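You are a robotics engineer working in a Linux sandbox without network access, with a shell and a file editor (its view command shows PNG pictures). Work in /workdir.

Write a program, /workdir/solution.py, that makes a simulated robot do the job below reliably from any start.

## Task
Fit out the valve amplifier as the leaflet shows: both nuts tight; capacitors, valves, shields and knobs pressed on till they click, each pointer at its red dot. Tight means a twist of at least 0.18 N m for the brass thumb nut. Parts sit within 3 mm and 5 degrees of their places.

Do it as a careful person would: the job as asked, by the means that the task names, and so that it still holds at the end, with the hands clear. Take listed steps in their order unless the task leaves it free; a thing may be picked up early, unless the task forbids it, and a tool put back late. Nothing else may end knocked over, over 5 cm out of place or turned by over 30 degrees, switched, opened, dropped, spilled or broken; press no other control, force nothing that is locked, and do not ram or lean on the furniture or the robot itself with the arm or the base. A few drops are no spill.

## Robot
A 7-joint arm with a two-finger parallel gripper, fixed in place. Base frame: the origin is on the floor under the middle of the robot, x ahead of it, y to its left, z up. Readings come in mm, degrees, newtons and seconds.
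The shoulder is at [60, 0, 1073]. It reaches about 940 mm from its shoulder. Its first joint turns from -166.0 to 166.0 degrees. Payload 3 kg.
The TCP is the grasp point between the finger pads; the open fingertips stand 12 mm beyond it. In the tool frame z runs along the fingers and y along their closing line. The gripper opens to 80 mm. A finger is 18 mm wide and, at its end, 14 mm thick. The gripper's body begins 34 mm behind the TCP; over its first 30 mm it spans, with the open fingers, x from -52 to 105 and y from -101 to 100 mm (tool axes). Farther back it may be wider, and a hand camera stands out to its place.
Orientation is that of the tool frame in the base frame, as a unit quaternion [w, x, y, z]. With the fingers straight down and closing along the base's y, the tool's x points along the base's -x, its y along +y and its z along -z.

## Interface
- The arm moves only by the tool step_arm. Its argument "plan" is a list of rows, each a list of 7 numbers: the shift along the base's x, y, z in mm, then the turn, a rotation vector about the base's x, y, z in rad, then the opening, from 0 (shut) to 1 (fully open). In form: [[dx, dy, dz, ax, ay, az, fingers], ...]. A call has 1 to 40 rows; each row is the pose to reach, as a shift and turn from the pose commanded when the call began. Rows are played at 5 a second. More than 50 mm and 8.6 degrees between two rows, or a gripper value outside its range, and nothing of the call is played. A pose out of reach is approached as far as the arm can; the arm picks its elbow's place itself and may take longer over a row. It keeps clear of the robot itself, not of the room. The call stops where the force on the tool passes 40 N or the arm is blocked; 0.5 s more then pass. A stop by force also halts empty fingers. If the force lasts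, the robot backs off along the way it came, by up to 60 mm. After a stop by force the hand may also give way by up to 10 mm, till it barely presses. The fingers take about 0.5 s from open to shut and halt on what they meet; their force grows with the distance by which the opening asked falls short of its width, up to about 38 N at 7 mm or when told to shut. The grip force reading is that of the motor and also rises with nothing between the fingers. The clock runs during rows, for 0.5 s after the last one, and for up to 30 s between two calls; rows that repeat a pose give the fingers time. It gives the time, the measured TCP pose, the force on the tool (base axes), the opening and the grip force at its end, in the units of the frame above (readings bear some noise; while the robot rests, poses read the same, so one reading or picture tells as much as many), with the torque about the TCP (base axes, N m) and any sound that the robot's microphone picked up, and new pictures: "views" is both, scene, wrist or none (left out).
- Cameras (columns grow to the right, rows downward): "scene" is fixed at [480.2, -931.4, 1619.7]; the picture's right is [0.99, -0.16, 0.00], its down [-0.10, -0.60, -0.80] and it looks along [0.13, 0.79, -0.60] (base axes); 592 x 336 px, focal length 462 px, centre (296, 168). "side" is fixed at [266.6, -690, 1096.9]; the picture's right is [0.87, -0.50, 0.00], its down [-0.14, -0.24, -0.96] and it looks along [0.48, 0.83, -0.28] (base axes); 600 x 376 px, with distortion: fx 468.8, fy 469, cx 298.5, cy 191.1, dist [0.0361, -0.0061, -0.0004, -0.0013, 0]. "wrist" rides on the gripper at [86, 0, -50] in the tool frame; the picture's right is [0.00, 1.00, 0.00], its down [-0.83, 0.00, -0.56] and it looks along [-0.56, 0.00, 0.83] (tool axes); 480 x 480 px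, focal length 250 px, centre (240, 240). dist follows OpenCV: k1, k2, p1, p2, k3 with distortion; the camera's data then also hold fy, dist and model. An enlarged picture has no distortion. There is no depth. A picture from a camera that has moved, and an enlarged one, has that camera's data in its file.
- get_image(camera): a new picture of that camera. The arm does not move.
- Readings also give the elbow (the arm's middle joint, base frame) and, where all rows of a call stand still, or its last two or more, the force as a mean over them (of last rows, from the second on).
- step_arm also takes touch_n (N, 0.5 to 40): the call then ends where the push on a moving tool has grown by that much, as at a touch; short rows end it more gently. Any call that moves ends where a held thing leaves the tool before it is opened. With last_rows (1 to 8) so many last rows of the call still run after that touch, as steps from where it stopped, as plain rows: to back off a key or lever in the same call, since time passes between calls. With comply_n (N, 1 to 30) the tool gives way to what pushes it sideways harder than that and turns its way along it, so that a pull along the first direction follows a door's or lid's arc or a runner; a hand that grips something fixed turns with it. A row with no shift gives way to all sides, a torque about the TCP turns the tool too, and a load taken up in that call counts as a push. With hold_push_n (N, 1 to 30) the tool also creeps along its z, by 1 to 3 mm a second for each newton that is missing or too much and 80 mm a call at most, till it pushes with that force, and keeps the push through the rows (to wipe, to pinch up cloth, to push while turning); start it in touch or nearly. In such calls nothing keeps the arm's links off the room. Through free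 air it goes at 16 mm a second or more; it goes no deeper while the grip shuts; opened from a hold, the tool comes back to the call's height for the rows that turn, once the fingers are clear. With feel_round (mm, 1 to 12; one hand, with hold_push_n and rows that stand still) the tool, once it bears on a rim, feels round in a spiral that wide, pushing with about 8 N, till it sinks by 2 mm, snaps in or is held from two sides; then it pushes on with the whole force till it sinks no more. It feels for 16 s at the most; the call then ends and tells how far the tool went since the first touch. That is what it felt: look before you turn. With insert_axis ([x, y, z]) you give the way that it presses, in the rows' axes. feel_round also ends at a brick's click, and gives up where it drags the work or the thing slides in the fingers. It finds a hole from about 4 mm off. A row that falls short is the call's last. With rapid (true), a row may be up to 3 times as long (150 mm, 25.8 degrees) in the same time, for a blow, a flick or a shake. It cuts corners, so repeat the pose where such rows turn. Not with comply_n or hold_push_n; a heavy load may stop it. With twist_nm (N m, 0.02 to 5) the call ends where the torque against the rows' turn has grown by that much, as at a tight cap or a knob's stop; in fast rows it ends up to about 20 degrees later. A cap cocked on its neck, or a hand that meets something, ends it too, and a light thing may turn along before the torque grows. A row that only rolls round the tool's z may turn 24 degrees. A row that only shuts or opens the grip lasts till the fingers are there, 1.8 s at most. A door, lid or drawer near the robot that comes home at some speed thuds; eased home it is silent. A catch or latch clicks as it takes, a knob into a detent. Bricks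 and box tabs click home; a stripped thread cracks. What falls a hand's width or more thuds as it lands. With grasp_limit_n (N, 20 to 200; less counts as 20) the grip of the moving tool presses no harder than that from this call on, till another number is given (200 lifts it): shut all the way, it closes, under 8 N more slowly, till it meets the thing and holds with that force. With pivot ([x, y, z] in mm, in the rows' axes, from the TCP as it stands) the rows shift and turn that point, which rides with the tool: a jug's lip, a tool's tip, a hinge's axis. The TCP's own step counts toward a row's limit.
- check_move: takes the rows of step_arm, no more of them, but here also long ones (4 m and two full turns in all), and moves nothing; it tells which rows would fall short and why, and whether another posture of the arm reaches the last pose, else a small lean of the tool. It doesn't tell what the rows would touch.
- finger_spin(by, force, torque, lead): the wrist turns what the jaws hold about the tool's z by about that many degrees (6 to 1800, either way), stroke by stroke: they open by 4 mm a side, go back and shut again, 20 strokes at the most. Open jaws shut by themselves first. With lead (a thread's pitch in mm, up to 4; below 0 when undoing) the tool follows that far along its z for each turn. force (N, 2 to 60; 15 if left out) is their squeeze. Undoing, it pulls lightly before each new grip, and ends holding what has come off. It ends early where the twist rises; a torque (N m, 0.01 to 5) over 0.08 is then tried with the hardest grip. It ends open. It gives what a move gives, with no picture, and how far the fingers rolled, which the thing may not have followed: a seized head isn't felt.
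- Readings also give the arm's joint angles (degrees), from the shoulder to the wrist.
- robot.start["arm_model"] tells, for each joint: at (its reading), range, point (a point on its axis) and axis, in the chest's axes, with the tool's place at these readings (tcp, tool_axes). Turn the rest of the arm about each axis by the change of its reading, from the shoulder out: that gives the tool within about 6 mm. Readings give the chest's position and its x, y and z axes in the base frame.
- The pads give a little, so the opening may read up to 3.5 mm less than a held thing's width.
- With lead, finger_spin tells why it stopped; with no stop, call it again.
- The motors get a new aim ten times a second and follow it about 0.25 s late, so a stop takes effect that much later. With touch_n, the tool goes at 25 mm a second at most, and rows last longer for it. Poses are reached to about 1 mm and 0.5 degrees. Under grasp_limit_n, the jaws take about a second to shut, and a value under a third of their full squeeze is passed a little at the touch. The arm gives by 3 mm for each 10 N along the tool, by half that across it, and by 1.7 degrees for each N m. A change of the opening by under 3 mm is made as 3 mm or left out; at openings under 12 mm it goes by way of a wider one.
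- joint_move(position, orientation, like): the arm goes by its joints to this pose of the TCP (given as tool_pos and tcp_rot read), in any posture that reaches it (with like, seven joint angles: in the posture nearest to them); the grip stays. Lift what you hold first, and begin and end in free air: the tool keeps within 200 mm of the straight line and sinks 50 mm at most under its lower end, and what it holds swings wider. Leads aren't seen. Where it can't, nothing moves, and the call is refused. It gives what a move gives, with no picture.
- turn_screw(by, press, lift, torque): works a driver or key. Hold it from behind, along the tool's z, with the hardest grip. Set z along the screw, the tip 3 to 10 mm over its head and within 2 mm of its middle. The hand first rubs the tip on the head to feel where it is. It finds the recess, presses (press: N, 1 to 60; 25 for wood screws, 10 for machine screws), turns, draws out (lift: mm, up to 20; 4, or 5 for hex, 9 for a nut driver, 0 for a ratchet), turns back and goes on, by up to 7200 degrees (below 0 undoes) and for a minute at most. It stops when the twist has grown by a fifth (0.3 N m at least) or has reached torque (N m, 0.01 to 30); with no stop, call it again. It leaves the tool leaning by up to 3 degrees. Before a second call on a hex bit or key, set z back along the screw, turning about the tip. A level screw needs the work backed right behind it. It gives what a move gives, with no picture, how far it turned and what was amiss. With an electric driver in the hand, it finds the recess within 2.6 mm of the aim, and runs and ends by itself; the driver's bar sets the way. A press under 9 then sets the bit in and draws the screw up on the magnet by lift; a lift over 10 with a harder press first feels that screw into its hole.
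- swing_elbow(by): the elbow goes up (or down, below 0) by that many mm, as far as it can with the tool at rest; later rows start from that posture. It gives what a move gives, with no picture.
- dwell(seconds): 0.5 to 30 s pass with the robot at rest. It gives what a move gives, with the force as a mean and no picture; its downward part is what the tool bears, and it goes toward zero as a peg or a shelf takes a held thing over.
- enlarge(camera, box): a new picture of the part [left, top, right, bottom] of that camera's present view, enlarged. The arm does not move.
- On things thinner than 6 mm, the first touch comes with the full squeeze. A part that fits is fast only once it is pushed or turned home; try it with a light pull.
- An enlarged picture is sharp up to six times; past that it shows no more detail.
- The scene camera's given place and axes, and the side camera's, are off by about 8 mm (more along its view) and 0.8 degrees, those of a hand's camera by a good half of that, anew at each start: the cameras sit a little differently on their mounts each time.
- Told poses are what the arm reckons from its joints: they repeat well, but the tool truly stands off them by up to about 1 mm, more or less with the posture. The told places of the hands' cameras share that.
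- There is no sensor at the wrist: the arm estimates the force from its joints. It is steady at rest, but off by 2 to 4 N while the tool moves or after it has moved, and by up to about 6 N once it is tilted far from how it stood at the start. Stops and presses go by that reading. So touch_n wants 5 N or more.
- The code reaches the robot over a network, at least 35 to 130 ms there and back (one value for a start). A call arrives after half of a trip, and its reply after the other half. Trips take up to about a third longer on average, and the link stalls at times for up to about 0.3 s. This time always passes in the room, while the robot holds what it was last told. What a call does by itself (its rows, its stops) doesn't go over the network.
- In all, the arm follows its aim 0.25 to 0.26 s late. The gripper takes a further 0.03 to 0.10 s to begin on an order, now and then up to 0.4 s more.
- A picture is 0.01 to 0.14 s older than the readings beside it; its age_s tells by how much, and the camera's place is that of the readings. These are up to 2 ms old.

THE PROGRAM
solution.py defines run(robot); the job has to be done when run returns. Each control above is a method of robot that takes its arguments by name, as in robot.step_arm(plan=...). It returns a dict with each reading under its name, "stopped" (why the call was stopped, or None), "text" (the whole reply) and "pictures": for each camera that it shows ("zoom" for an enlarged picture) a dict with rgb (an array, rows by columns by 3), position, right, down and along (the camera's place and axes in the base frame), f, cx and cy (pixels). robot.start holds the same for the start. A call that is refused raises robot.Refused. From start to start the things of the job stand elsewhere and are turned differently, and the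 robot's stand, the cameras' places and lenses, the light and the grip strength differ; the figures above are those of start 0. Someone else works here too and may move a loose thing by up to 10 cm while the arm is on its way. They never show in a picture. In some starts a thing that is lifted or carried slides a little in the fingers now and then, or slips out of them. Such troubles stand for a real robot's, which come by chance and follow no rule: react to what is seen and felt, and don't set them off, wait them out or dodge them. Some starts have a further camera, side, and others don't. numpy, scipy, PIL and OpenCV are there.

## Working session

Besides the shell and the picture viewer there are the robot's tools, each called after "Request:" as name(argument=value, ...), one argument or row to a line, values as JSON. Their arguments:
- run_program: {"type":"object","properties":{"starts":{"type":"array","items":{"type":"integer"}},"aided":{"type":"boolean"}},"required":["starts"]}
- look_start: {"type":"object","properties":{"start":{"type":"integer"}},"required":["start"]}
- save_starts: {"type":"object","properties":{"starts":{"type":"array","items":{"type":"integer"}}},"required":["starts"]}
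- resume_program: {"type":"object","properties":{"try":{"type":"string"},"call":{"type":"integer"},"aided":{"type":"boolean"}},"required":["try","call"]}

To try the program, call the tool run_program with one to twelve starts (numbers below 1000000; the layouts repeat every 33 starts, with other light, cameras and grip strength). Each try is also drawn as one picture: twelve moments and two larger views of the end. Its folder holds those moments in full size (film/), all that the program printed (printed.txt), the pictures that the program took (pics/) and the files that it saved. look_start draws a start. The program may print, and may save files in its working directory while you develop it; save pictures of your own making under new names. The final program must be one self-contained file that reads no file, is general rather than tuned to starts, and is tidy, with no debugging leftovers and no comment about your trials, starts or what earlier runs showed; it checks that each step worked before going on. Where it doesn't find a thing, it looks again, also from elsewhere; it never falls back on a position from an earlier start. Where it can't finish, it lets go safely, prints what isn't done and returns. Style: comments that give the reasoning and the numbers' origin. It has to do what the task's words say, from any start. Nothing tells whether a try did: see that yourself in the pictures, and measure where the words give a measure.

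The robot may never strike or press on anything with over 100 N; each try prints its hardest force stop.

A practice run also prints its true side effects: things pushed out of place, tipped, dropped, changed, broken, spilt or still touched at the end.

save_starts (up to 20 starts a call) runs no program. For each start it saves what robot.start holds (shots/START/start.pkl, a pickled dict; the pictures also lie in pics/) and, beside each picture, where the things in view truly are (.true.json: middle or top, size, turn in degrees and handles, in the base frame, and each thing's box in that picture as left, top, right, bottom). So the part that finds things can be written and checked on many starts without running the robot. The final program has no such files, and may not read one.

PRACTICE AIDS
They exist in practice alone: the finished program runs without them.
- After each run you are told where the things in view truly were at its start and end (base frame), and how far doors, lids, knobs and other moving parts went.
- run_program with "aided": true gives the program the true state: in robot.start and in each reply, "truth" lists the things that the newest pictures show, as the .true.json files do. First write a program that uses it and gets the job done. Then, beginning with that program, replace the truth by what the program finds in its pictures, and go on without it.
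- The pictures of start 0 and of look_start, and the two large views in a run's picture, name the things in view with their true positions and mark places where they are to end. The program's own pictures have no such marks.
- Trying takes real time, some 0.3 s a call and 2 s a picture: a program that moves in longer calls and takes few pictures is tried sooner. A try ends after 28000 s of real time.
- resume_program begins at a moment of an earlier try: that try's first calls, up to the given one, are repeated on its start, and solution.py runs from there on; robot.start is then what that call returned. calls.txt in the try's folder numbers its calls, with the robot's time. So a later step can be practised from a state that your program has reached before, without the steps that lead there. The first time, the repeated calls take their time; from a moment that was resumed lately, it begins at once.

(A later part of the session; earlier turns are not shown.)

```bash
cd /workdir && cat src/c_see.py src/d_find.py
```

```text
# ---------------------------------------------------------------------------------------------
# Seeing: the drawn outlines of a thing are laid onto the edges in the hand camera's pictures.
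# ---------------------------------------------------------------------------------------------

# The hand camera's mount as the data sheet gives it (columns: right, down, along).
MOUNT_AT = np.array([86.0, 0.0, -50.0])
MOUNT_AXES = np.array([[0, 1, 0], [-0.8273, 0, -0.5617], [-0.5617, 0, 0.8273]]).T
# The middle of the picture's part that the fingers leave free, as a direction in tool axes.
GAZE = np.array([-0.319, 0.0, 0.948])


class View:
    """One picture of the hand camera, with the camera's true place."""

    def __init__(self, picture, mount_error, gap):
        self.rgb = np.asarray(picture["rgb"], np.float32)
        self.f = picture["f"]
        # The told centre counts from the first pixel's corner, arrays from its middle.
        self.centre = np.array([picture["cx"], picture["cy"]]) - 0.5
        told = np.array([picture["right"], picture["down"], picture["along"]], float).T
        self.told_axes = Rotation.from_matrix(told).as_matrix()
        self.told_eye = np.array(picture["position"], float)
        self.tool_axes = self.told_axes @ MOUNT_AXES.T
        self.tcp = self.told_eye - self.tool_axes @ MOUNT_AT
        self.gap = gap
        self.correct(mount_error)

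    def correct(self, error):
        """The mount's error is a shift and a turn in the camera's own axes."""
        self.eye = self.told_eye + self.told_axes @ error[:3]
        self.axes = self.told_axes @ turn(error[3:6])

    def project(self, points):
        d = (points - self.eye) @ self.axes
        return self.centre + self.f * d[..., :2] / np.maximum(d[..., 2:], 1.0)

    def ground(self, z):
        """Where the camera's gaze meets that height."""
        ray = self.tool_axes @ GAZE
        return self.eye + ray * (z - self.eye[2]) / ray[2]

    def sample(self, uv, image=None):
        flat = uv.reshape(-1, 2).astype(np.float32)
        # OpenCV takes maps of under 32767 a side, so the list is folded into rows.
        grid = np.resize(flat, (len(flat) // 1024 + 1, 1024, 2))
        out = cv2.remap(self.rgb if image is None else image, grid, None, cv2.INTER_LINEAR,
                        borderMode=cv2.BORDER_REPLICATE)
        return out.reshape(grid.shape[0] * 1024, -1)[:len(flat)].reshape(uv.shape[:-1] + (out.size // grid[..., 0].size,))

    def shows(self, points, posts=()):
        """Which points are in the picture, hidden neither by the hand nor by the posts
        (upright cylinders: x, y, foot, top, radius)."""
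        uv = self.project(points)
        ok = ((uv > 3) & (uv < np.array(self.rgb.shape[1::-1]) - 4)).all(-1)
        ray = (points - self.eye) @ self.tool_axes
        eye = (self.eye - self.tcp) @ self.tool_axes
        ok &= eye[2] + ray[..., 2] * (eye[0] - 20) / np.maximum(-ray[..., 0], 1e-6) > -30
        for side in (-1, 1):
            inner = side * (self.gap / 2 - 1.5)
            for depth, z0, z1 in ((17, -8, 13.5), (27, -40, -2)):
                low = np.array([-10.5, min(inner, inner + side * depth), z0])
                high = np.array([10.5, max(inner, inner + side * depth), z1])
                with np.errstate(divide="ignore", invalid="ignore"):
                    a, b = (low - eye) / ray, (high - eye) / ray
                enter, leave = np.minimum(a, b).max(-1), np.maximum(a, b).min(-1)
                ok &= ~((enter < leave) & (enter < 1))
        ray = points - self.eye
        level = (ray[..., :2] ** 2).sum(-1) + 1e-9
        for x, y, foot, top, radius in posts:
            to_post = np.array([x, y]) - self.eye[:2]
            first = (top - self.eye[2]) / ray[..., 2]
            last = np.minimum((foot - self.eye[2]) / ray[..., 2], 1)
            t = np.clip(ray[..., :2] @ to_post / level, first, last)
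            miss = np.linalg.norm(ray[..., :2] * t[..., None] - to_post, axis=-1)
            ok &= (miss > radius) | (first > last)
        return ok

    def normals(self, points, tangents):
        uv = self.project(points)
        along = self.project(points + 0.1 * tangents) - uv
        along /= np.linalg.norm(along, axis=-1, keepdims=True) + 1e-9
        return uv, np.stack([-along[..., 1], along[..., 0]], -1)

    def edges(self, uv, normals, signs, window):
        """The clearest edge within so many pixels across each outline point: its offset, and
        its strength in grey levels a pixel. A sign says which side has to be the brighter."""
        steps = np.arange(-window - 2, window + 2.01, 0.5)
        line = uv[:, None] + normals[:, None] * steps[:, None]
        beside = normals[:, None, ::-1] * [1, -1]
        strip = sum(self.sample(line + k * beside) for k in (-1, 0, 1)) / 3
        slope = 2 * ndimage.gaussian_filter1d(strip, 1.4, axis=1, order=1, mode="nearest")
        strength = np.linalg.norm(slope, axis=2) / math.sqrt(3)
        peak = (strength >= np.roll(strength, 1, 1)) & (strength > np.roll(strength, -1, 1))
        peak &= (slope.sum(2) * signs[:, None] >= 0) & (abs(steps) <= window)
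        # Of edges that are both clear, the nearer one is the likelier.
        merit = peak * np.sqrt(strength) * np.exp(-(steps / window) ** 2)
        k = np.clip(merit.argmax(1), 1, len(steps) - 2)
        before, at, after = (strength[np.arange(len(k)), k + d] for d in (-1, 0, 1))
        offset = steps[k] + 0.25 * (after - before) / np.maximum(2 * at - before - after, 1e-6)
        return offset, at * peak.any(1)


def outline(shape, eye, spacing):
    """Points, tangents and edge signs of a turned shape as seen from the eye (shape's frame).
    The shape is its profile from the foot up and in over the top: rows of radius, height, sign
    of the rim there and sign of the flank above it (None: nothing to be seen there)."""
    rho, facing = math.hypot(eye[0], eye[1]) + 1e-6, math.atan2(eye[1], eye[0])
    limits = [2.0]
    for (r0, z0, *_), (r1, z1, *_) in zip(shape, shape[1:]):
        # A flank faces the eye where the cosine of the angle round from it exceeds this.
        if z1 == z0:
            limits.append(-2.0 if (r0 - r1) * (eye[2] - z0) > 0 else 2.0)
        else:
            limits.append((r0 + (r1 - r0) * (eye[2] - z0) / (z1 - z0)) / rho)
    limits.append(-2.0)
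    points, tangents, signs = [], [], []
    for i, (r, z, rim, flank) in enumerate(shape):
        if rim is not None:
            a = np.linspace(-np.pi, np.pi, max(12, int(2 * np.pi * r / spacing)), endpoint=False)
            a = a[np.cos(a) > min(limits[i:i + 2])] + facing
            points.append(np.c_[r * np.cos(a), r * np.sin(a), z + 0 * a])
            tangents.append(np.c_[-np.sin(a), np.cos(a), 0 * a])
            signs.append(rim + 0 * a)
        if flank is not None and abs(limits[i + 1]) < 0.95:
            r1, z1 = shape[i + 1][:2]
            n = max(1, int((z1 - z) / spacing))
            for side in (-1, 1):
                a = facing + side * math.acos(limits[i + 1])
                foot = np.array([r * math.cos(a), r * math.sin(a), z])
                rise = np.array([r1 * math.cos(a), r1 * math.sin(a), z1]) - foot
                points.append(foot + np.outer((np.arange(n) + 0.5) / n, rise))
                tangents.append(np.tile(side * rise / np.linalg.norm(rise), (n, 1)))
                signs.append(np.full(n, float(flank)))
    return np.concatenate(points), np.concatenate(tangents), np.concatenate(signs)


def sweep(views, drawing, origin, half, posts=()):
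    """Of the places within half of the origin, on its level, that at which the drawing lies on
    the most edges. It gives align() a start where the first guess is too rough for it."""
    x, y = np.meshgrid(*[np.linspace(-half, half, 15)] * 2)
    origins = origin + np.c_[x.ravel(), y.ravel(), 0 * x.ravel()]
    total = -1e-6 * np.hypot(x, y).ravel()
    for view in views:
        points, tangents, signs = drawing(view.eye - origin)
        keep = view.shows(points + origin, posts)
        if keep.any():
            _, normals = view.normals(points[keep] + origin, tangents[keep])
            width = max(0.7, half / 14 * view.f / np.linalg.norm(view.eye - origin))
            soft = cv2.GaussianBlur(view.rgb, (0, 0), width)
            uv = view.project(origins[:, None] + points[keep])
            slope = view.sample(uv + width * normals, soft) - view.sample(uv - width * normals, soft)
            total += np.sqrt(np.linalg.norm(slope, axis=2) * (slope.sum(2) * signs[keep] >= 0)).sum(1)
    return origins[total.argmax()]


def align(views, drawing, pose, x, windows, posts=(), spread=None, error_of=None):
    """Adjust x till the drawing lies on the pictures' edges. drawing(eye) gives an outline,
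    pose(x) its axes and origin, and error_of(x), if given, the camera's mount error. The edges
    are sought within ever smaller windows (mm). spread says how far each x may be expected to
    move. Returns x and the share of the visible outline that met an edge."""
    x = first = np.array(x, float)
    spread = np.full(len(x), 100.0) if spread is None else np.array(spread, float)

    def misfit(x):
        axes, origin = pose(x)
        parts = []
        for view, points, found, normals in matches:
            if error_of:
                view.correct(error_of(x))
            parts.append(((view.project(points @ axes.T + origin) - found) * normals).sum(1))
        return np.concatenate(parts)

    for window in windows:
        axes, origin = pose(x)
        matches, weights, sizes, expected = [], [], [], 0
        for view in views:
            points, tangents, signs = drawing((view.eye - origin) @ axes)
            keep = view.shows(points @ axes.T + origin, posts)
            if not keep.any():
                continue
            points = points[keep]
            uv, normals = view.normals(points @ axes.T + origin, tangents[keep] @ axes.T)
            pixel = np.median((points @ axes.T + origin - view.eye) @ view.axes[:, 2]) / view.f
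            offset, strength = view.edges(uv, normals, signs[keep], max(1.5, round(2 * window / pixel) / 2))
            # Grain alone makes slopes of 1 to 2 grey levels a pixel.
            ok = strength > 2.0
            matches.append((view, points[ok], (uv + offset[:, None] * normals)[ok], normals[ok]))
            weights.append(np.minimum(strength[ok] / 10, 1))
            sizes.append(np.full(ok.sum(), pixel))
            expected += len(points)
        if sum(map(len, weights)) < 12:
            return x, 0.0
        weights, sizes = np.concatenate(weights), np.concatenate(sizes)
        scale = np.maximum(0.4, window / sizes / 4)
        for _ in range(3):
            # Gauss-Newton, with stray edges weighed down (Cauchy).
            r = misfit(x)
            slopes = np.array([(misfit(x + d) - r) / 0.01 for d in 0.01 * np.eye(len(x))])
            w = weights / (1 + (r / scale) ** 2)
            x = x - np.linalg.solve((slopes * w) @ slopes.T + np.diag(spread ** -2),
                                    (slopes * w) @ r + (x - first) / spread ** 2)
        r = misfit(x)
    return x, float((abs(r) < np.maximum(1.0, 0.4 / sizes)).sum() / expected)


def level_pose(x):
    """Axes and origin of a thing that stands level: x, y, z and, if it has one, its yaw."""
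    return rot_z(x[3] if len(x) > 3 else 0), np.asarray(x[:3], float)


def marks_drawing(marks, eye):
    pieces = []
    for places, shape in marks:
        for x, y in places:
            points, tangents, signs = outline(shape, eye - [x, y, 0], 2.0)
            pieces.append((points + [x, y, 0], tangents, signs))
    return tuple(np.concatenate(column) for column in zip(*pieces))


def deck_drawing(eye):
    return marks_drawing(DECK_MARKS, eye)


def search_deck(view, heights):
    """The likeliest places of the chassis in a picture: the picture is laid flat at each height
    and compared with a sketch of the deck, light with dark pads, sockets and cheeks."""
    cell = 3.0
    u, v = np.meshgrid(np.arange(-44, 45) * cell, np.arange(-64, 65) * cell, indexing="ij")
    sketches = {}
    for yaw in range(-40, 41, 4):
        x, y, _ = np.moveaxis(np.dstack([u, v, 0 * u]) @ rot_z(yaw), 2, 0)
        sketch = np.full(u.shape, 0.55, np.float32)
        sketch[(abs(x) < DECK_HALF[0]) & (abs(y) < DECK_HALF[1] + CHEEK)] = 0.2
        sketch[(abs(x) < DECK_HALF[0]) & (abs(y) < DECK_HALF[1])] = 1.0
        for places, radius in ((BOLTS, 29), (BLACK_SOCKETS + BROWN_SOCKET, 17), (SMALL_SOCKETS, 6)):
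            for px, py in places:
                sketch[np.hypot(x - px, y - py) < radius] = 0.1
        sketches[yaw] = fine_detail(sketch)
    middle, span = view.ground(np.mean(heights)), np.arange(-160, 160) * cell
    x, y = np.meshgrid(middle[0] + span, middle[1] + span, indexing="ij")
    found = []
    for z in heights:
        uv = view.project(np.dstack([x, y, z + 0 * x]))
        flat = fine_detail(view.sample(uv).mean(2))
        for yaw, sketch in sketches.items():
            _, match, _, (j, i) = cv2.minMaxLoc(cv2.matchTemplate(flat, sketch, cv2.TM_CCOEFF_NORMED))
            found.append((match, [x[i + 44, 0], y[0, j + 64], z, yaw]))
    return [place for _, place in sorted(found, reverse=True)[:3]]


def fine_detail(image):
    """Takes out grain and the slow changes of the light."""
    return cv2.GaussianBlur(image, (0, 0), 1.0) - cv2.GaussianBlur(image, (0, 0), 8.0)


def find_deck(view, heights, posts=()):
    """The chassis' pose (x, y, z, yaw) from one picture, and the share of its marks seen."""
    fits = [align([view], deck_drawing, level_pose, place, (7, 4, 2, 1), posts)
            for place in search_deck(view, heights)]
    return max(fits, key=lambda fit: fit[1])


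def solve_mount(views, poses):
    """The camera's mount error and the chassis' pose that agree with all views, from the poses
    that the single views gave. Also returns the share of the marks that then meet an edge."""
    marks = np.array([(x, y, 0) for x, y in BOLTS + SHAFTS + SMALL_SOCKETS])
    seen = [view.project(marks @ rot_z(pose[3]).T + pose[:3]) for view, pose in zip(views, poses)]
    # The data sheet's figures for the mount: some mm, most along the view, and half a degree.
    spread = np.array([50, 50, 50, 10, 4, 4, 6, 0.6, 0.6, 0.6])
    first = np.r_[np.median(poses, axis=0), np.zeros(6)]

    def misfit(x):
        for view in views:
            view.correct(x[4:])
        points = marks @ rot_z(x[3]).T + x[:3]
        return np.r_[np.ravel([v.project(points) - uv for v, uv in zip(views, seen)]), (x - first) / spread]

    x = least_squares(misfit, first).x
    x, share = align(views, deck_drawing, level_pose, x, (4, 2, 1, 1), spread=spread,
                     error_of=lambda x: x[4:])
    return x[4:], x[:4], share


def deck_colour(views, deck):
    """The colour of the bare deck: the white that all other colours are measured against."""
    bare = np.array([(x, y, 0) for x in (-35, 25) for y in range(-140, 141, 10)])
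    bare = bare @ rot_z(deck[3]).T + deck[:3]
    return np.median(np.concatenate([v.sample(v.project(bare[v.shows(bare)])) for v in views]), axis=0)


def tint_map(view, white, colour):
    """How well each pixel fits a colour, from 0 to 1."""
    rgb = view.rgb / white + 0.03
    least, most, red, blue = colour
    light = rgb.mean(2)
    miss = ((light - np.clip(light, least, most)) / 0.12) ** 2
    if red is not None:
        # Strong colours change more with the light than greys do.
        tolerance = 0.09 + 0.25 * math.hypot(red, blue)
        miss += ((np.log(rgb[..., 0] / rgb[..., 1]) - red) ** 2
                 + (np.log(rgb[..., 2] / rgb[..., 1]) - blue) ** 2) / tolerance ** 2
    return np.exp(-miss / 2).astype(np.float32)


def tint_match(views, white, kind, feet, posts):
    """How well the colours fit a part of that kind with its foot at each of these places."""
    total, count = np.zeros(len(feet)), np.zeros(len(feet))
    for view in views:
        seen = view.shows(feet + kind.height * UP, posts) & view.shows(feet + kind.height / 4 * UP)
        to_eye = view.eye - feet[seen]
        facing = np.arctan2(to_eye[:, 1], to_eye[:, 0])[:, None]
        match = np.ones(seen.sum())
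        for r, z, on_flank, colour in kind.tints:
            a = facing + (np.array([-0.7, 0, 0.7]) if on_flank else np.arange(6 if r else 1) * np.pi / 3)
            points = feet[seen, None] + np.dstack([r * np.cos(a), r * np.sin(a), z + 0 * a])
            fit = view.sample(view.project(points), tint_map(view, white, colour)).mean((1, 2))
            if on_flank:
                # From under 15 degrees off its axis a flank hardly shows.
                fit[np.hypot(to_eye[:, 0], to_eye[:, 1]) < 0.27 * to_eye[:, 2]] = 0.6
            match *= fit
        total[seen] += match ** (1 / len(kind.tints))
        count[seen] += 1
    # What only one of several pictures shows is less sure.
    return total / np.maximum(count, min(len(views), 1.3))


def tray_match(views, white, kind, feet):
    """1 for places with a tray's wood round them, down to 0.6 for others: the leaflet, the floor
    and the cables give many spots of a valve's greys."""
    wood = []
    for view in views:
        to_eye = view.eye - feet
        a = np.arctan2(to_eye[:, 1], to_eye[:, 0])[:, None] + np.radians([-90, -45, 0, 45, 90])
        ring = feet[:, None] + (kind.radius + 6) * np.dstack([np.cos(a), np.sin(a), 0 * a])
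        wood.append(view.sample(view.project(ring), tint_map(view, white, TRAY_WOOD)).mean((1, 2)))
    return np.clip(0.4 + np.mean(wood, axis=0), 0.6, 1.0)


def search_parts(views, white, kind, middle, half, posts=()):
    """Standing parts of one kind within half of the middle, as (score, foot), best first. Colour
    gives the candidates, the outline their exact place, and both together the score."""
    span = np.arange(-half, half + 1, 2.5)
    x, y = np.meshgrid(middle[0] + span, middle[1] + span, indexing="ij")
    feet = np.c_[x.ravel(), y.ravel(), np.full(x.size, middle[2])]
    on_tray = tray_match(views, white, kind, feet)
    match = tint_match(views, white, kind, feet, posts) * on_tray
    for px, py, _, _, radius in posts:
        match[np.hypot(feet[:, 0] - px, feet[:, 1] - py) < radius + kind.radius - 6] = 0
    match = ndimage.gaussian_filter(match.reshape(x.shape), 0.8)
    peaks = np.flatnonzero((match == ndimage.maximum_filter(match, 7)) & (match > 0.3))
    # A part gives a lone peak, whereas a rim or a cable gives a ridge.
    around = ndimage.maximum_filter(match, footprint=abs(np.hypot(*np.mgrid[-6:7, -6:7]) - 5.5) < 0.6)
    found = []
    for k in peaks[np.argsort((0.7 * around - match).ravel()[peaks])][:16]:
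        foot = sweep(views, kind.drawing, feet[k], 10, posts)
        foot, share = align(views, kind.drawing, level_pose, foot, (3, 1.5, 1), posts, spread=[5, 5, 1])
        found.append((share * tint_match(views, white, kind, foot[None], posts)[0] * on_tray[k], foot))
    return sorted(found, key=lambda one: -one[0])
```

```bash
cd /workdir && cat src/e_hand.py src/f_arm.py
```

```text
# ---------------------------------------------------------------------------------------------
# The hand: what room it needs and where it reaches.
# ---------------------------------------------------------------------------------------------

# Boxes in tool axes (least and most x, y, z), from the data sheet and pictures of the hand.
HAND_BODY = [
    (-19, 19, -101, 101, -44, -34), (-21, 21, -101, 101, -55, -44),
    (-24, 24, -101, 101, -75, -55), (-30, 30, -101, 101, -100, -75),
    (-46, 46, -46, 46, -200, -85),     # wrist
    (-52, -30, -16, 16, -100, -45),    # connector
    (76, 109, -13, 13, -85, -50),      # camera
    (20, 80, -6, 6, -98, -72),         # its bracket
]
# A finger from its tip up: half width, thickness, least and most z.
FINGER = [(9, 15, -6, 12), (10, 21, -15, -6), (11, 27, -34, -15)]
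SHOULDER = np.array([60.0, 0.0, 1073.0])


def clearance(points, tcp, axes, gap):
    """The least distance from the hand to the points, counted up to 25 mm."""
    local = (points - tcp) @ axes
    local[:, 1] = abs(local[:, 1])
    least = 25.0
    for box in HAND_BODY + [(-w, w, gap / 2, gap / 2 + t, z0, z1) for w, t, z0, z1 in FINGER]:
        out = np.maximum(np.array(box[0::2]) - local, local - np.array(box[1::2]))
        out = out[out.max(1) < least]
        if len(out):
            least = min(least, (np.linalg.norm(np.maximum(out, 0), axis=1) + np.minimum(out.max(1), 0)).min())
    return least


def spare_reach(tcp, axes):
    """How much farther the arm could stretch. From the arm's model: the wrist's centre lies 207 mm
    behind the TCP and 88 mm off the tool's axis, and upper arm and forearm make 719 mm; the last
    11 mm of that are left unused, as the arm holds its pose badly when nearly straight."""
    to_wrist = tcp - 207 * axes[:, 2] - SHOULDER
    along = to_wrist @ axes[:, 2]
    across = np.linalg.norm(to_wrist - along * axes[:, 2])
    return 708 - math.hypot(along, across - 88)


def yaws_for(tcp, step=10):
    """The hand's yaws that the last joint allows there. It reads about the TCP's bearing less the
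    yaw, and turns from -209 to 119; 20 degrees are spared at each end."""
    return bearing(tcp - SHOULDER) + np.arange(-95, 190, step)


class Trouble(Exception):
    """A step didn't go as meant."""


class Arm:
    """Moves the hand between poses given as TCP, yaw and tilt, and takes its pictures."""

    def __init__(self, robot):
        self.robot = robot
        self.mount_error = np.zeros(6)
        self.offsets = []
        self.note(robot.start)
        self.opening = self.gap

    def note(self, reply):
        """Takes in the readings. The told camera place is steadier than the TCP's reading, which
        bears a fixed error of a millimetre or so; all places here are in the camera's terms."""
        self.reply = reply
        self.gap = reply["finger_gap"]
        if "wrist" in reply.get("pictures", {}):
            self.picture = reply["pictures"]["wrist"]
            self.view = View(self.picture, self.mount_error, self.gap)
            self.offsets.append(reply["tool_pos"] - self.view.tcp)
        self.tcp = reply["tool_pos"] - np.median(self.offsets or [np.zeros(3)], axis=0)
        w, x, y, z = reply["tcp_rot"]
        self.axes = Rotation.from_quat([x, y, z, w]).as_matrix()
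        # The last joint tells which of the yaws 360 degrees apart the hand is at.
        about = bearing(self.tcp - SHOULDER) - reply["joint angles"][6]
        self.yaw = about + wrap(bearing(self.axes[:, 1]) - 90 - about)
        self.lean = Rotation.from_matrix(rot_z(-self.yaw) @ self.axes @ FINGERS_DOWN).as_rotvec(degrees=True)
        self.tilt = self.lean[1]
        return reply

    def step(self, rows, **options):
        plan = [[*map(float, row), float(np.clip(self.opening / 80, 0, 1))] for row in rows]
        return self.note(self.robot.step_arm(plan=plan, **options))

    def stay(self, rows, **options):
        return self.step(np.zeros((rows, 6)), **options)

    def move(self, *stations, pace=40, rest=1, views=None, **options):
        """Through the stations (TCP, or TCP, yaw and tilt), at up to pace mm and 8 degrees a row.
        Each leg eases in and out, so that the lagging arm doesn't cut the corners."""
        at, yaw, lean = self.tcp, self.yaw, self.lean
        poses = []
        for station in stations:
            to, to_yaw, to_tilt = station if isinstance(station, tuple) else (station, yaw, lean[1])
            to_lean = np.array([0, to_tilt, 0])
            swing = abs(to_yaw - yaw) + np.linalg.norm(to_lean - lean)
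            n = max(1, math.ceil(max(np.linalg.norm(to - at) / pace, swing / 8)))
            shares = np.cumsum([0.3, 0.7, *[1] * (n - 2), 0.7, 0.3, 0]) / n if n > 1 else [1, 1]
            poses += [(at + t * (to - at), rot_z(yaw + t * (to_yaw - yaw)) @ turn(lean + t * (to_lean - lean))
                       @ FINGERS_DOWN) for t in shares]
            at, yaw, lean = to, to_yaw, to_lean
        poses += poses[-1:] * rest
        base, base_axes = self.tcp, self.axes
        while poses:
            now, poses = poses[:40], poses[40:]
            if views and not poses:
                options["views"] = views
            reply = self.step([[*(p - base), *Rotation.from_matrix(axes @ base_axes.T).as_rotvec()]
                               for p, axes in now], **options)
            if reply["stopped"]:
                return reply["stopped"]
            base, base_axes = now[-1]
        return None

    def travel(self, *stations, **options):
        """A move through free air, where any stop is a trouble."""
        stopped = self.move(*stations, **options)
        if stopped:
            raise Trouble(f"the arm was stopped on its way ({stopped})")

    def grip(self, opening):
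        self.opening = opening
        self.stay(3)

    def look(self):
        self.view = View(self.robot.get_image(camera="wrist")["pictures"]["wrist"], self.mount_error, self.gap)
        return self.view

    def zoom(self, points):
        """An enlarged picture of the square round these points."""
        told = View({**self.plain_picture(), "rgb": np.zeros((1, 1, 3))}, self.mount_error, self.gap)
        uv = told.project(np.asarray(points))
        half = int(np.clip(np.ptp(uv, axis=0).max() / 2 + 12, 48, 240))
        u, v = np.clip((uv.min(0) + uv.max(0)) / 2, half, 480 - half).astype(int).tolist()
        reply = self.robot.enlarge(camera="wrist", box=[u - half, v - half, u + half, v + half])
        return View(reply["pictures"]["zoom"], self.mount_error, self.gap)

    def plain_picture(self):
        """The hand camera's data as they stand now."""
        right, down, along = (self.axes @ MOUNT_AXES).T
        return dict(self.picture, position=self.tcp + self.axes @ MOUNT_AT,
                    right=right, down=down, along=along)

    @property
    def push(self):
        return self.reply["wrist_force"][2]
```

```bash
cd /workdir && cat src/g_job.py
```

```text
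# ---------------------------------------------------------------------------------------------
# The job
# ---------------------------------------------------------------------------------------------

# The rack's frame: origin in its middle. Holder rings, and the middle of its near rim.
RACK_RINGS = [([(34, y) for y in (-72, 0, 72)], 14.3), ([(-34, y) for y in (-72, 0, 72)], 10.9)]
RACK_RIM = -141.0


def rack_drawing(eye):
    return marks_drawing([(places, [(r, 0, 1, 1), (r, 5, 1, None)]) for places, r in RACK_RINGS], eye)


@dataclass
class Hold:
    """A part in the fingers: its foot in tool axes, the hand's tilt at which it stands upright,
    and the hand's yaw at which a knob's pointer lies along the base's x."""
    kind: Kind
    foot: np.ndarray
    tilt: float
    zero_yaw: float
    gap: float
    home: np.ndarray


class Job:
    def __init__(self, robot):
        self.robot = robot
        self.arm = Arm(robot)
        self.deck = None
        self.white = None
        self.loose = []
        self.fitted = []
        self.hold = None
        self.rack = None
        self.rack_home = None

    # ----- what stands where -----

    def on_deck(self, place, z=0.0):
        return self.deck[:3] + rot_z(self.deck[3]) @ [*place, z]

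    @property
    def floor(self):
        return self.deck[2] - DECK_HEIGHT + TRAY_FLOOR

    def standing(self, but=None):
        fitted = [Part(kind, self.on_deck(place, kind.seat)) for kind, place in self.fitted]
        return [part for part in self.loose + fitted if part is not but]

    def posts(self, but=None):
        return [part.post for part in self.standing(but)]

    def obstacles(self, near, but=None):
        points = np.concatenate([chassis_surface() @ rot_z(self.deck[3]).T + self.deck[:3]]
                                + [part.surface() for part in self.standing(but)])
        return points[(np.hypot(*(points - near)[:, :2].T) < 150) & (points[:, 2] > near[2] - 30)]

    def safe_height(self):
        """The TCP's height at which the fingers and what they hold pass 15 mm over everything."""
        top = max([self.deck[2] + 57] + [post[3] for post in self.posts()])
        return top + 15 + max(16, self.hold.kind.grip if self.hold else 0)

    def go_over(self, tcp, yaw, tilt, **options):
        """Up, across and down to the TCP."""
        arm = self.arm
        z = max(self.safe_height(), min(arm.tcp[2], tcp[2]))
        stations = [(np.r_[tcp[:2], max(z, tcp[2])], yaw, tilt)]
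        if arm.tcp[2] < z - 3:
            stations.insert(0, np.r_[arm.tcp[:2], z])
        if tcp[2] < z - 1:
            stations.append(tcp)
        arm.travel(*stations, **options)

    # ----- looking -----

    def view_of(self, point, yaw, tilt, distance):
        """A picture with the point in the middle of the camera's gaze, or as near to that as the
        arm reaches."""
        axes = hand_axes(yaw, tilt)
        tcp = point - axes @ (distance * GAZE + MOUNT_AT)
        while spare_reach(tcp, axes) < 10:
            tcp = tcp + 0.01 * (SHOULDER - tcp) * [1, 1, 0]
        if self.deck is None:
            self.arm.travel((tcp, yaw, tilt), rest=2, views="wrist")
        else:
            self.go_over(tcp, yaw, tilt, rest=2, views="wrist")
        return self.arm.view

    def find_chassis(self):
        """Looks down on the bench from high up, at one place after another."""
        heights = range(700, 900, 15) if self.deck is None else [self.deck[2]]
        for x, y in ((660, 100), (620, -200), (620, 380), (480, 100), (760, 100)):
            view = self.view_of(np.array([x, y, SHOULDER[2] - 280]), 0, 0, 430)
            deck, share = find_deck(view, heights)
            if share > 0.55:
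                self.deck = deck
                return
        raise Trouble("the chassis is not to be seen")

    def calibrate(self):
        """The camera sits some mm off its told place. Views of the deck with the hand turned
        and tilted in several ways tell that error, since the deck stays where it is."""
        for _ in range(3):
            self.find_chassis()
            views = [self.view_of(self.deck[:3], yaw, tilt, distance) for yaw, tilt, distance in
                     ((0, 0, 240), (-70, 20, 250), (0, -20, 230), (90, 20, 250), (165, 0, 240), (165, 20, 210))]
            error, deck, share = solve_mount(views, [find_deck(view, [self.deck[2]])[0] for view in views])
            log('calibrated', error, deck, share)
            if share > 0.8:
                self.arm.mount_error, self.deck = error, deck
                self.white = deck_colour(views, deck)
                return
        raise Trouble("the views of the chassis don't agree")

    def track_deck(self, view):
        """Brings the chassis' place up to date. Returns how far it has moved."""
        posts = self.posts() + self.held_post()
        deck, share = align([view], deck_drawing, level_pose, self.deck, (4, 2, 1, 1), posts, [3, 3, 0.5, 1])
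        log('deck', deck - self.deck, share)
        if share < 0.55:
            deck, share = find_deck(view, [self.deck[2]], self.held_post())
            log('deck searched', deck - self.deck, share)
            if share < 0.5:
                before = self.deck
                self.find_chassis()
                return max(5.0, np.linalg.norm(self.deck[:2] - before[:2]))
        moved = np.linalg.norm(deck[:2] - self.deck[:2]) + 2.5 * abs(deck[3] - self.deck[3])
        self.deck = deck
        return moved

    def held_post(self):
        if not self.hold:
            return []
        return [Part(self.hold.kind, self.arm.tcp + self.arm.axes @ self.hold.foot).post]

    def missing(self, kind):
        have = [p.kind for p in self.loose] + [k for k, _ in self.fitted] + [self.hold and self.hold.kind]
        return len(kind.places) - sum(k is kind for k in have)

    def survey(self, middle, yaws):
        """Two pictures of the bench round the middle; what is known to be there is checked,
        and what is missing is sought."""
        middle = np.r_[middle[:2], self.floor]
        views = [self.view_of(middle, yaw, 0, 360) for yaw in yaws]
        for part in list(self.loose):
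            shown = [v for v in views if v.shows(part.foot + np.outer([0, part.kind.height], UP)).all()]
            if len(shown) == len(views) and self.score(views, part) < 0.3:
                self.loose.remove(part)
        # The small valve is the least distinct, so it is sought among what the others leave.
        for kind in sorted(KINDS, key=lambda kind: kind is SMALL_VALVE):
            if self.missing(kind) > 0:
                for score, foot in search_parts(views, self.white, kind, middle, 230, self.posts()):
                    taken = any(np.hypot(*(foot - p.foot)[:2]) < p.kind.radius + kind.radius - 5
                                for p in self.standing())
                    if score > 0.38 and not taken and self.missing(kind) > 0:
                        self.loose.append(Part(kind, foot))
                        log('found', kind.name, foot, score)

    def score(self, views, part):
        posts = self.posts(part)
        foot, share = align(views, part.kind.drawing, level_pose, part.foot, (3, 1.5, 1), posts, [3, 3, 0.5])
        return share * tint_match(views, self.white, part.kind, foot[None], posts)[0]

    def find_parts(self, kinds):
        """Looks beside the chassis, then wider, till all parts of these kinds are found."""
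        spots = [((-10, 320), (90, 0)), ((-10, -320), (0, -80)), ((0, 0), (-40, 60)),
                 ((-10, 460), (10, 100)), ((-10, -460), (-90, -10)), ((-10, 300), (160, -40)), ((-10, -300), (50, 140))]
        for place, yaws in spots:
            if all(self.missing(kind) <= 0 for kind in kinds):
                return
            self.survey(self.on_deck(place), yaws)

    # ----- choosing the grasp -----

    def best_yaw(self, points, tcp, tilt, gap, yaws=None):
        """Of the hand's yaws at this tilt, the best as (merit, room, yaw): room counts up to 12 mm,
        and a yaw near the last joint's middle a little."""
        best = (-99.0, -99.0, 0.0)
        for yaw in yaws_for(tcp) if yaws is None else yaws:
            axes = hand_axes(yaw, tilt)
            if spare_reach(tcp, axes) > 0:
                room = clearance(points, tcp, axes, gap)
                best = max(best, (min(room, 12) - abs(yaw - bearing(tcp - SHOULDER)) / 60, room, yaw))
        return best

    def seat_obstacles(self, kind, place):
        """What the hand has to keep clear of at the seat: all but what lies under the part."""
        seat = self.on_deck(place, kind.seat)
        points = self.obstacles(seat + kind.grip * UP)
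        return points[(np.hypot(*(points - seat)[:, :2].T) > kind.radius + 1) & (points[:, 2] > seat[2] + 1)]

    def plan(self, part, place, pointer=None):
        """The hand's yaw and tilt for taking the part, and the least room that the hand then has
        there or at the seat. The hand stays upright where it can."""
        kind = part.kind
        here, there = part.foot + kind.grip * UP, self.on_deck(place, kind.seat + kind.grip)
        around_here, around_there = self.obstacles(here, part), self.seat_obstacles(kind, place)
        best = (-999.0, -99.0, 0.0, 0.0)
        for tilt in (0, -5, 5, -10, 10, -15, 15, -20, 20, -25, 25) if kind.grip > 15 else (0,):
            if best[0] > 12 - 0.3 * abs(tilt):
                break
            merit, room, yaw = self.best_yaw(around_there, there, tilt, 2 * kind.radius + 8)
            # A knob has to be taken with the hand at the right angle to its pointer.
            yaws = None if pointer is None else [yaw + wrap(pointer - self.deck[3])]
            merit_here, room_here, yaw = self.best_yaw(around_here, here, tilt, 2 * kind.radius + 14, yaws)
            best = max(best, (min(merit, merit_here) - 0.3 * abs(tilt), min(room, room_here), yaw, tilt))
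        return best[1:]

    # ----- the rack -----

    def rack_guess(self):
        """The rack's pose from the valves that stand in its rings."""
        big = [p.foot for p in self.loose if p.kind in (POWER_VALVE, RECTIFIER)]
        small = [p.foot for p in self.loose if p.kind is SMALL_VALVE]
        rings = np.array([(*place, 0) for places, _ in RACK_RINGS for place in places])
        best = (0, None)
        for a in big:
            for b in small:
                if abs(np.linalg.norm(a - b) - 68) < 4:
                    yaw = bearing(a - b)
                    for y in (-72, 0, 72):
                        middle = (a + b) / 2 - rot_z(yaw) @ [0, y, 0]
                        spots = rings @ rot_z(yaw).T + middle
                        hits = sum(np.linalg.norm(spots - foot, axis=1).min() < 8 for foot in big + small)
                        if hits > best[0]:
                            best = (hits, np.r_[middle, yaw])
        return best[1]

    def measure_rack(self):
        """Brings the rack's place up to date, and with it that of the parts in it."""
        before = self.rack
        views = [self.view_of(self.rack[:3], self.rack[3] + yaw, 0, 270) for yaw in (0, 90)]
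        posts = [post for post in self.posts() if post[4] > 0]
        self.rack, share = align(views, lambda eye: rack_drawing(eye), level_pose, self.rack, (6, 3, 1.5, 1),
                                 [(x, y, z0 + 8, z1, r - 2) for x, y, z0, z1, r in posts], [5, 5, 1, 2])
        log('rack', self.rack, share)
        if share < 0.4:
            raise Trouble("the rack is not where it was")

    def slide_rack(self, distance):
        """Pinches the rack's near rim and slides it by so much along its own x."""
        arm = self.arm
        axes = rot_z(self.rack[3])
        options = []
        for y in (36, -36):
            # Midway between two shields; the fingertips end 2.5 mm over the rack's floor.
            tcp = np.r_[(self.rack[:3] + axes @ [RACK_RIM, y, 0])[:2], self.floor + 14.5]
            options.append((clearance(self.obstacles(tcp), tcp, hand_axes(self.rack[3] + 90), 22) + y / 100, tcp))
        room, tcp = max(options, key=lambda option: option[0])
        log('pinch', room, tcp)
        if room < 0.5:
            raise Trouble("there is no room to take hold of the rack")
        arm.opening = 22
        self.go_over(tcp + 30 * UP, self.rack[3] + 90, 0, rest=2)
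        arm.travel((tcp + 22 * UP, self.rack[3] + 90, 0), rest=2)
        if arm.move((tcp, self.rack[3] + 90, 0), pace=5, touch_n=6):
            raise Trouble("the hand met something over the rack's rim")
        arm.grip(0)
        log('pinched', arm.gap)
        start = arm.tcp
        if 2 < arm.gap < 12:
            arm.move(start + axes @ [distance, 0, 0], pace=5, touch_n=20)
        shift = (arm.tcp - start) * [1, 1, 0]
        arm.grip(20)
        arm.travel(arm.tcp + 30 * UP, pace=8)
        for part in self.loose:
            if (abs((part.foot - self.rack[:3]) @ axes) < [145, 115, 20]).all():
                part.foot = part.foot + shift
        self.rack[:3] += shift

    def draw_within_reach(self, part, place):
        """The rack's far corner may lie beyond a hand that leans by 20 degrees; then the rack is
        drawn nearer, as far as needed and no farther than the bench can carry it."""
        self.rack = self.rack_guess()
        if self.rack is None:
            return
        tcp, away = part.foot + part.kind.grip * UP, rot_z(self.rack[3])[:, 0]
        for distance in range(0, 80, 5):
            if spare_reach(tcp - distance * away, hand_axes(self.rack[3] + 20, -20)) > 2:
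                break
        if distance:
            self.measure_rack()
            if self.rack_home is None:
                self.rack_home = self.rack.copy()
            self.slide_rack(-max(distance, 20))

    # ----- taking -----

    def pointer(self, view, foot):
        """The bearing of the white line on a knob's top."""
        angles = np.arange(0, 360, 1.0)
        ray = np.c_[np.cos(np.radians(angles)), np.sin(np.radians(angles)), 0 * angles]
        points = foot + KNOB.height * UP + ray[:, None] * np.linspace(5, 9.5, 10)[:, None]
        # The knob is red, so the line stands out best in green and blue.
        light = view.sample(view.project(points))[..., 1:].mean((1, 2))
        off = wrap(angles - angles[ndimage.gaussian_filter1d(light, 6, mode="wrap").argmax()])
        weight = np.clip(light - (light.max() + light[(abs(off) > 25) & (abs(off) < 45)].mean()) / 2, 0, None)
        weight *= abs(off) < 25
        return wrap(angles[abs(off).argmin()] + weight @ off / weight.sum())

    def close_look(self, part):
        """The part's exact place from an enlarged picture; None if it isn't there."""
        kind = part.kind
        reach = kind.radius + 10
        view = self.arm.zoom([part.foot + [x, y, z] for x in (-reach, reach) for y in (-reach, reach)
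                              for z in (0, kind.height)])
        posts = self.posts(part)
        foot = sweep([view], kind.drawing, part.foot, 8, posts)
        foot, share = align([view], kind.drawing, level_pose, foot, (2, 1, 0.6), posts, [3, 3, 0.05])
        keep('close', kind=kind.name, view=view, foot=foot)
        tint = tint_match([view], self.white, kind, foot[None], posts)[0]
        log('close', kind.name, foot, foot - part.foot, share, tint)
        if share * tint < 0.25:
            return None
        part.foot = foot
        return view

    def choose(self, kind):
        if not any(part.kind is kind for part in self.loose):
            self.find_parts([kind])
        parts = [part for part in self.loose if part.kind is kind]
        if not parts:
            raise Trouble(f"no {kind.name} is to be seen")
        return min(parts, key=lambda part: np.linalg.norm(part.foot - SHOULDER))

    def take(self, kind, place):
        arm = self.arm
        part = self.choose(kind)
        room, yaw, tilt = self.plan(part, place)
        if room < 6 or abs(tilt) > 20:
            self.draw_within_reach(part, place)
            room, yaw, tilt = self.plan(part, place)
        log('plan', kind.name, room, yaw, tilt)
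        if room < 0:
            raise Trouble(f"there is no room to take the {kind.name}")
        arm.opening = min(80, 2 * kind.radius + 14)
        over = (kind.height + 30) * UP
        self.go_over(part.foot + over, yaw, tilt if kind is not KNOB else 0, rest=2)
        spy()
        view = self.close_look(part)
        if view is None:
            self.loose.remove(part)
            self.survey(part.foot, (0, 90) if part.foot[1] > self.deck[1] else (0, -80))
            raise Trouble(f"the {kind.name} is not where it was")
        pointer = 0.0
        if kind is KNOB:
            pointer = self.pointer(view, part.foot)
            room, yaw, tilt = self.plan(part, place, pointer)
            log('pointer', pointer, room, yaw, tilt)
            arm.travel((part.foot + over, yaw, tilt))
        tcp = part.foot + kind.grip * UP
        arm.travel((part.foot + (kind.height + 20) * UP, yaw, tilt), rest=2)
        stopped = arm.move((tcp, yaw, tilt), pace=5, rest=2, touch_n=7)
        log('down', arm.tcp - tcp, arm.yaw - yaw, arm.lean, stopped)
        if arm.tcp[2] > tcp[2] + 2.5:
            raise Trouble(f"the hand met something over the {kind.name}")
        foot = (part.foot - arm.tcp) @ arm.axes * [1, 0, 1]
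        arm.grip(0)
        log('gripped', arm.gap, arm.reply['gripper_force'], arm.reply['wrist_force'])
        self.loose.remove(part)
        if not -5 < arm.gap - 2 * kind.radius < 2:
            arm.grip(min(80, max(arm.gap, 2 * kind.radius) + 14))
            raise Trouble(f"the fingers shut to {arm.gap} mm, not on a {kind.name}")
        self.hold = Hold(kind, foot, arm.tilt, arm.yaw - pointer, arm.gap, part.foot)
        self.check_hold()
        arm.travel(arm.tcp + 12 * UP, pace=6, rest=0)
        log('lifted', arm.gap)

    def held_pose(self, x):
        """Where the held part is if it has slid by x[:2] across and along the hand and turned by
        x[2] about the closing line."""
        arm, hold = self.arm, self.hold
        upright = hand_axes(0, hold.tilt).T
        axes = self.in_view.tool_axes @ turn([0, x[2], 0])
        return axes @ upright, self.in_view.tcp + self.in_view.tool_axes @ [x[0], 0, x[1]] + axes @ hold.foot

    def check_hold(self):
        arm, hold = self.arm, self.hold
        kind = hold.kind
        foot = arm.tcp + arm.axes @ hold.foot
        reach = kind.radius + 4
        self.in_view = arm.zoom([foot + [x, y, z] for x in (-reach, reach) for y in (-reach, reach)
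                                 for z in (-6, kind.height + 4)])
        shape = kind.shape[2:] if kind in (POWER_VALVE, RECTIFIER, SMALL_VALVE) else kind.shape
        x, share = align([self.in_view], lambda eye: outline(shape, eye, 1.0), self.held_pose, np.zeros(3),
                         (3, 1.5, 0.8, 0.5), spread=[3, 3, 4])
        log('held', kind.name, x, share, arm.gap)
        keep('held', kind=kind.name, view=self.in_view, foot=hold.foot, tilt=hold.tilt, x=x)

    # ----- fitting -----

    def seat_pose(self, place, height, yaw):
        """The hand's pose that has the held part upright with its foot so high over the deck."""
        hold = self.hold
        return self.on_deck(place, height) - hand_axes(yaw, hold.tilt) @ hold.foot, yaw, hold.tilt

    def foot_height(self):
        return (self.arm.tcp + self.arm.axes @ self.hold.foot)[2] - self.deck[2]

    def bring(self, place):
        """Carries the held part to just over its fitting. Returns the hand's yaw."""
        arm, hold = self.arm, self.hold
        kind = hold.kind
        for _ in range(4):
            there = self.on_deck(place, kind.seat + kind.grip)
            yaws = [hold.zero_yaw + self.deck[3]] if kind is KNOB else None
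            _, room, yaw = self.best_yaw(self.seat_obstacles(kind, place), there, hold.tilt, hold.gap + 8, yaws)
            log('bring', room, yaw)
            tcp, _, _ = self.seat_pose(place, kind.entry + 12, yaw)
            self.go_over(np.r_[tcp[:2], self.safe_height()], yaw, hold.tilt, pace=30, rest=2, views="wrist")
            spy()
            if arm.gap < hold.gap - 4:
                raise Trouble(f"the {kind.name} has slipped out")
            if self.track_deck(arm.view) < 4:
                self.check_hold()
                return hold.zero_yaw + self.deck[3] if kind is KNOB else yaw
        raise Trouble("the chassis doesn't keep its place")

    def heard_click(self):
        return bool(re.search(r"heard:.*(snap|click)", self.arm.reply["text"]))

    def lower(self, place, yaw):
        """Lowers the held part onto its fitting till it bears."""
        arm, kind = self.arm, self.hold.kind
        arm.travel(self.seat_pose(place, kind.entry + 12, yaw), pace=20, rest=1)
        arm.travel(self.seat_pose(place, kind.entry + 4, yaw), pace=5, rest=2)
        log('over', arm.tcp - self.seat_pose(place, kind.entry + 4, yaw)[0], arm.yaw - yaw, arm.lean, arm.reply['wrist_force'])
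        stopped = arm.move(self.seat_pose(place, kind.seat - 3, yaw), pace=4, touch_n=7)
        log('lowered', self.foot_height(), arm.reply['wrist_force'], bool(stopped), self.heard_click())

    def press(self):
        """Pushes the held part home. Push fits take up to 25 N, and the force reading may be 4 N off."""
        arm = self.arm
        clicked = self.heard_click()
        for options in (dict(hold_push_n=20), dict(hold_push_n=30), dict(hold_push_n=30, feel_round=3)):
            if clicked:
                break
            arm.stay(8, insert_axis=[0, 0, -1], **options)
            clicked = self.heard_click()
            log('pressed', options, self.foot_height(), arm.reply['wrist_force'], clicked, arm.reply['stopped'])
        return clicked

    def let_go(self):
        """Eases the push off (the arm gives 0.3 mm a newton), opens and rises."""
        arm = self.arm
        if arm.push > 8:
            arm.step([[0, 0, 0.3 * (arm.push - 5), 0, 0, 0]] * 2)
        log('eased', self.foot_height(), arm.reply['wrist_force'])
        arm.grip(min(80, 2 * self.hold.kind.radius + 10))
        kind, self.hold = self.hold.kind, None
        arm.travel(arm.tcp + (kind.height - kind.grip + 22) * UP, pace=12, rest=0)

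    def tighten(self, place):
        """Runs the nut down its thread (1 mm pitch) till the twist rises."""
        for force in (20, *[40] * 7):
            reply = self.arm.note(self.robot.finger_spin(by=1080, force=force, torque=0.25, lead=1.0))
            log('spun', self.foot_height(), self.arm.yaw, reply['stopped'], reply['text'].split('\n')[-3:])
            if ("rose to the torque" in reply["text"] or self.foot_height() < NUT.seat - 1) and self.nut_holds(place):
                return True
        return False

    def rib_angle(self, foot):
        """Where the nut's 24 ribs stand, as an angle of which one turn is the step from rib to rib."""
        view = self.arm.zoom([foot + [x, y, z] for x in (-15, 15) for y in (-15, 15) for z in (0, 15)])
        foot, _ = align([view], NUT.drawing, level_pose, foot, (3, 1.5, 0.8, 0.5), spread=[2, 2, 2])
        a = np.radians(bearing(view.eye - foot) + np.arange(-45, 45, 0.25))
        z = np.linspace(6.5, 13.5, 15)[:, None]
        flank = foot + np.dstack([13.9 * np.cos(a) + 0 * z, 13.9 * np.sin(a) + 0 * z, z + 0 * a])
        light = np.log(view.sample(view.project(flank)).mean((0, 2)) + 5)
        grooves = ndimage.grey_closing(light, 11) - light
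        keep('rib', view=view, foot=foot, yaw=self.arm.yaw)
        phase = grooves @ np.exp(24j * a) / grooves.sum()
        log('rib', self.arm.yaw, foot[2] - self.deck[2], np.degrees(np.angle(phase)), abs(phase), self.arm.gap)
        return np.degrees(np.angle(phase))

    def nut_holds(self, place):
        arm = self.arm
        seat = self.on_deck(place, NUT.seat)
        tcp = np.r_[seat[:2], seat[2] + NUT.grip - 0.5]
        yaw = bearing(tcp - SHOULDER) + 50
        arm.opening = 40
        arm.travel((tcp, yaw, 0), rest=2)
        arm.grip(0)
        arm.travel((tcp, yaw - 90, 0))
        angles = [self.rib_angle(seat)]
        for k in (1, 2):
            arm.travel((tcp, yaw - 90 - 6 * k, 0))
            angles.append(self.rib_angle(seat))
        arm.grip(40)
        return True

    def check_seat(self, kind, place):
        """How far over its seat the part is seen to be, or None if it isn't seen there."""
        seat = self.on_deck(place, kind.seat)
        part = Part(kind, seat)
        reach = kind.radius + 6
        view = self.arm.zoom([seat + [x, y, z] for x in (-reach, reach) for y in (-reach, reach)
                              for z in (0, kind.height + 6)])
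        shape = kind.shape[2:] if kind in (POWER_VALVE, RECTIFIER, SMALL_VALVE) else kind.shape
        posts = [p.post for p in self.standing() if np.hypot(*(p.foot - seat)[:2]) > 5]
        foot, share = align([view], lambda eye: outline(shape, eye, 1.0), level_pose, seat, (4, 2, 1, 0.6), posts, [0.3, 0.3, 4])
        log('seat', kind.name, foot - seat, share, wrap(self.pointer(view, foot) - self.deck[3]) if kind is KNOB else '')
        keep('seat', kind=kind.name, view=view, foot=seat)

    def fit(self, kind, place):
        self.take(kind, place)
        yaw = self.bring(place)
        self.lower(place, yaw)
        if kind in (TRANSFORMER, DISC, NUT):
            if self.foot_height() > kind.entry - 3:
                self.arm.stay(8, insert_axis=[0, 0, -1], hold_push_n=10, feel_round=3)
                log('felt', self.foot_height(), self.arm.reply['stopped'])
                self.arm.move(self.arm.tcp - (self.foot_height() - kind.seat + 3) * UP, pace=4, touch_n=7)
                log('lowered', self.foot_height())
            done = self.tighten(place) if kind is NUT else self.foot_height() < kind.seat + 2
        else:
            done = self.press()
        self.let_go()
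        self.check_seat(kind, place)
        self.fitted.append((kind, place))
        log('DONE' if done else 'FAILED', kind.name, place)

    def do(self):
        self.calibrate()
        self.find_parts(KINDS)
        for kind in KINDS:
            for place in kind.places:
                for attempt in range(4):
                    try:
                        self.fit(kind, place)
                        break
                    except Trouble as trouble:
                        print(trouble)
                        log('TROUBLE', trouble)
                        keep('trouble', view=self.arm.look())
                        spy()
                        if self.hold:
                            if self.arm.gap > 5:
                                return
                            self.hold = None
                            self.arm.grip(60)
                            self.survey(self.arm.tcp, (0, 70))
                else:
                    return
            if kind is SHIELD and self.rack_home is not None:
                self.measure_rack()
                self.slide_rack(np.linalg.norm(self.rack_home[:2] - self.rack[:2]))
        self.view_of(self.deck[:3], 0, 0, 330)


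def run(robot):
    Job(robot).do()
```

```bash
cd /workdir && cat dev.py kv.py ed.py mont.py sumlog.py; ls runs tmp; ls runs/017_start2 runs/017_start2/film; ls shots/0 shots/0/pics
```

```text
import glob,pickle,json,sys,time
from PIL import Image
for f in sorted(glob.glob('/workdir/src/[a-e]_*.py')): exec(compile(open(f).read(),f,'exec'))
np.set_printoptions(precision=2,suppress=True,linewidth=200)
Z6=np.zeros(6)
def draw(v,drawing,axes,origin,posts=(),S=2,img=None,col=(255,0,255)):
    if img is None: img=cv2.resize(v.rgb.astype(np.uint8),None,fx=S,fy=S,interpolation=cv2.INTER_CUBIC)
    P,T,s=drawing((v.eye-origin)@axes); W=P@axes.T+origin
    for u in v.project(W[v.shows(W,posts)]):
        cv2.circle(img,tuple(np.round((u+.5)*S-.5).astype(int)),0,col,-1)
    return img
def tile(ims,cols,name='tmp/m.png'):
    h=max(i.shape[0] for i in ims);w=max(i.shape[1] for i in ims)
    M=np.zeros((h*((len(ims)+cols-1)//cols),w*min(cols,len(ims)),3),np.uint8)
    for k,i in enumerate(ims): M[h*(k//cols):h*(k//cols)+i.shape[0],w*(k%cols):w*(k%cols)+i.shape[1]]=i
    Image.fromarray(M).save('/workdir/'+name)
exec(open('/workdir/dev.py').read())
def loadk(run):
    K=pickle.load(open(f'/workdir/runs/{run}/keep.pkl','rb'))
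    for k in K:
        if 'view' in k:
            v=View.__new__(View); v.__dict__.update(k['view']); v.rgb=v.rgb.astype(np.float32); k['view']=v
    return K
def lab(img,t):
    img=np.ascontiguousarray(img.astype(np.uint8)); cv2.putText(img,t,(3,14),0,0.45,(255,0,255),1); return img
KN={k.name:k for k in KINDS}
def kpose(k):
    v=k['view']
    if k['tag']=='held':
        return v.tool_axes@hand_axes(0,k['tilt']).T, v.tcp+v.tool_axes@k['foot']
    return np.eye(3),k['foot']
def sub(f,a,b,c=1):
    f='/workdir/src/'+f; s=open(f).read(); assert a in s,(f,a); open(f,'w').write(s.replace(a,b,c))
import sys
from PIL import Image, ImageDraw
def mont(files,out,cols=3,scale=1,label=True):
    ims=[Image.open(f).convert('RGB') for f in files]
    ims=[i.resize((int(i.width*scale),int(i.height*scale)),Image.LANCZOS) for i in ims]
    w=max(i.width for i in ims);h=max(i.height for i in ims)
    W=Image.new('RGB',(w*min(cols,len(ims)),h*((len(ims)+cols-1)//cols)))
    for k,i in enumerate(ims):
        if label: ImageDraw.Draw(i).text((2,2),files[k].split('/')[-1][:-4],fill=(255,0,255))
        W.paste(i,(w*(k%cols),h*(k//cols)))
    W.save(out)
if __name__=='__main__':
    mont(sys.argv[3:],'/workdir/tmp/m.png',int(sys.argv[1]),float(sys.argv[2]))
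import sys,re
for run in sys.argv[1:]:
    print('==',run); cur=[]
    for l in open(f'runs/{run}/log.txt'):
        w=l.split(); 
        if len(w)<3: continue
        t=w[2]; r=' '.join(w[3:])
        num=lambda s:[float(x) for x in re.findall(r'-?\d+\.?\d*',s)]
        if t=='plan': cur=[w[0],r.split()[0][:5],'t%s'%w[-1],'r%s'%w[-3][:4]]
        elif t=='held': cur.append('h(%.1f %.1f %.1f|%.2f)'%tuple(num(r)[:4]))
        elif t=='lowered': cur.append('L%.1f'%num(r)[0])
        elif t=='pressed': cur.append('P%.1f%s'%(num(r[r.index('}'):])[0],'*' if 'True' in r else ''))
        elif t=='seat': cur.append('s'+str(num(r)).replace(',',''))
        elif t in('DONE','FAILED','TROUBLE'): print(' '.join(cur),t[:4]); cur=[]
runs:
003_start0
004_start0
005_start0
006_start0
007_start0
008_start0
009_start0
010_start0
011_start0
012_start0
013_start34
013_start35
013_start36
013_start37
013_start38
013_start39
013_start40
013_start41
013_start42
013_start43
013_start44
013_start45
014_start0
015_start0
016_start0
017_start1
017_start10
017_start2
017_start5
018_start2
019_start2
020_start2

tmp:
a.py
cal.pkl
e1.py
e2.py
l.png
m.png
m1.png
o.png
shapes.py
x.py
runs/017_start2:
calls.txt
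film
film.png
keep.pkl
log.txt
pics
printed.txt
raw.txt
solution.py

runs/017_start2/film:
00_0s.png
01_91s.png
02_129s.png
03_200s.png
04_582s.png
05_697s.png
06_791s.png
07_855s.png
08_938s.png
09_1038s.png
10_1075s.png
11_1133s.png
shots/0:
pics
start.pkl

shots/0/pics:
000_scene.json
000_scene.png
000_scene.true.json
000_side.json
000_side.png
000_side.true.json
000_wrist.json
000_wrist.png
000_wrist.true.json
```

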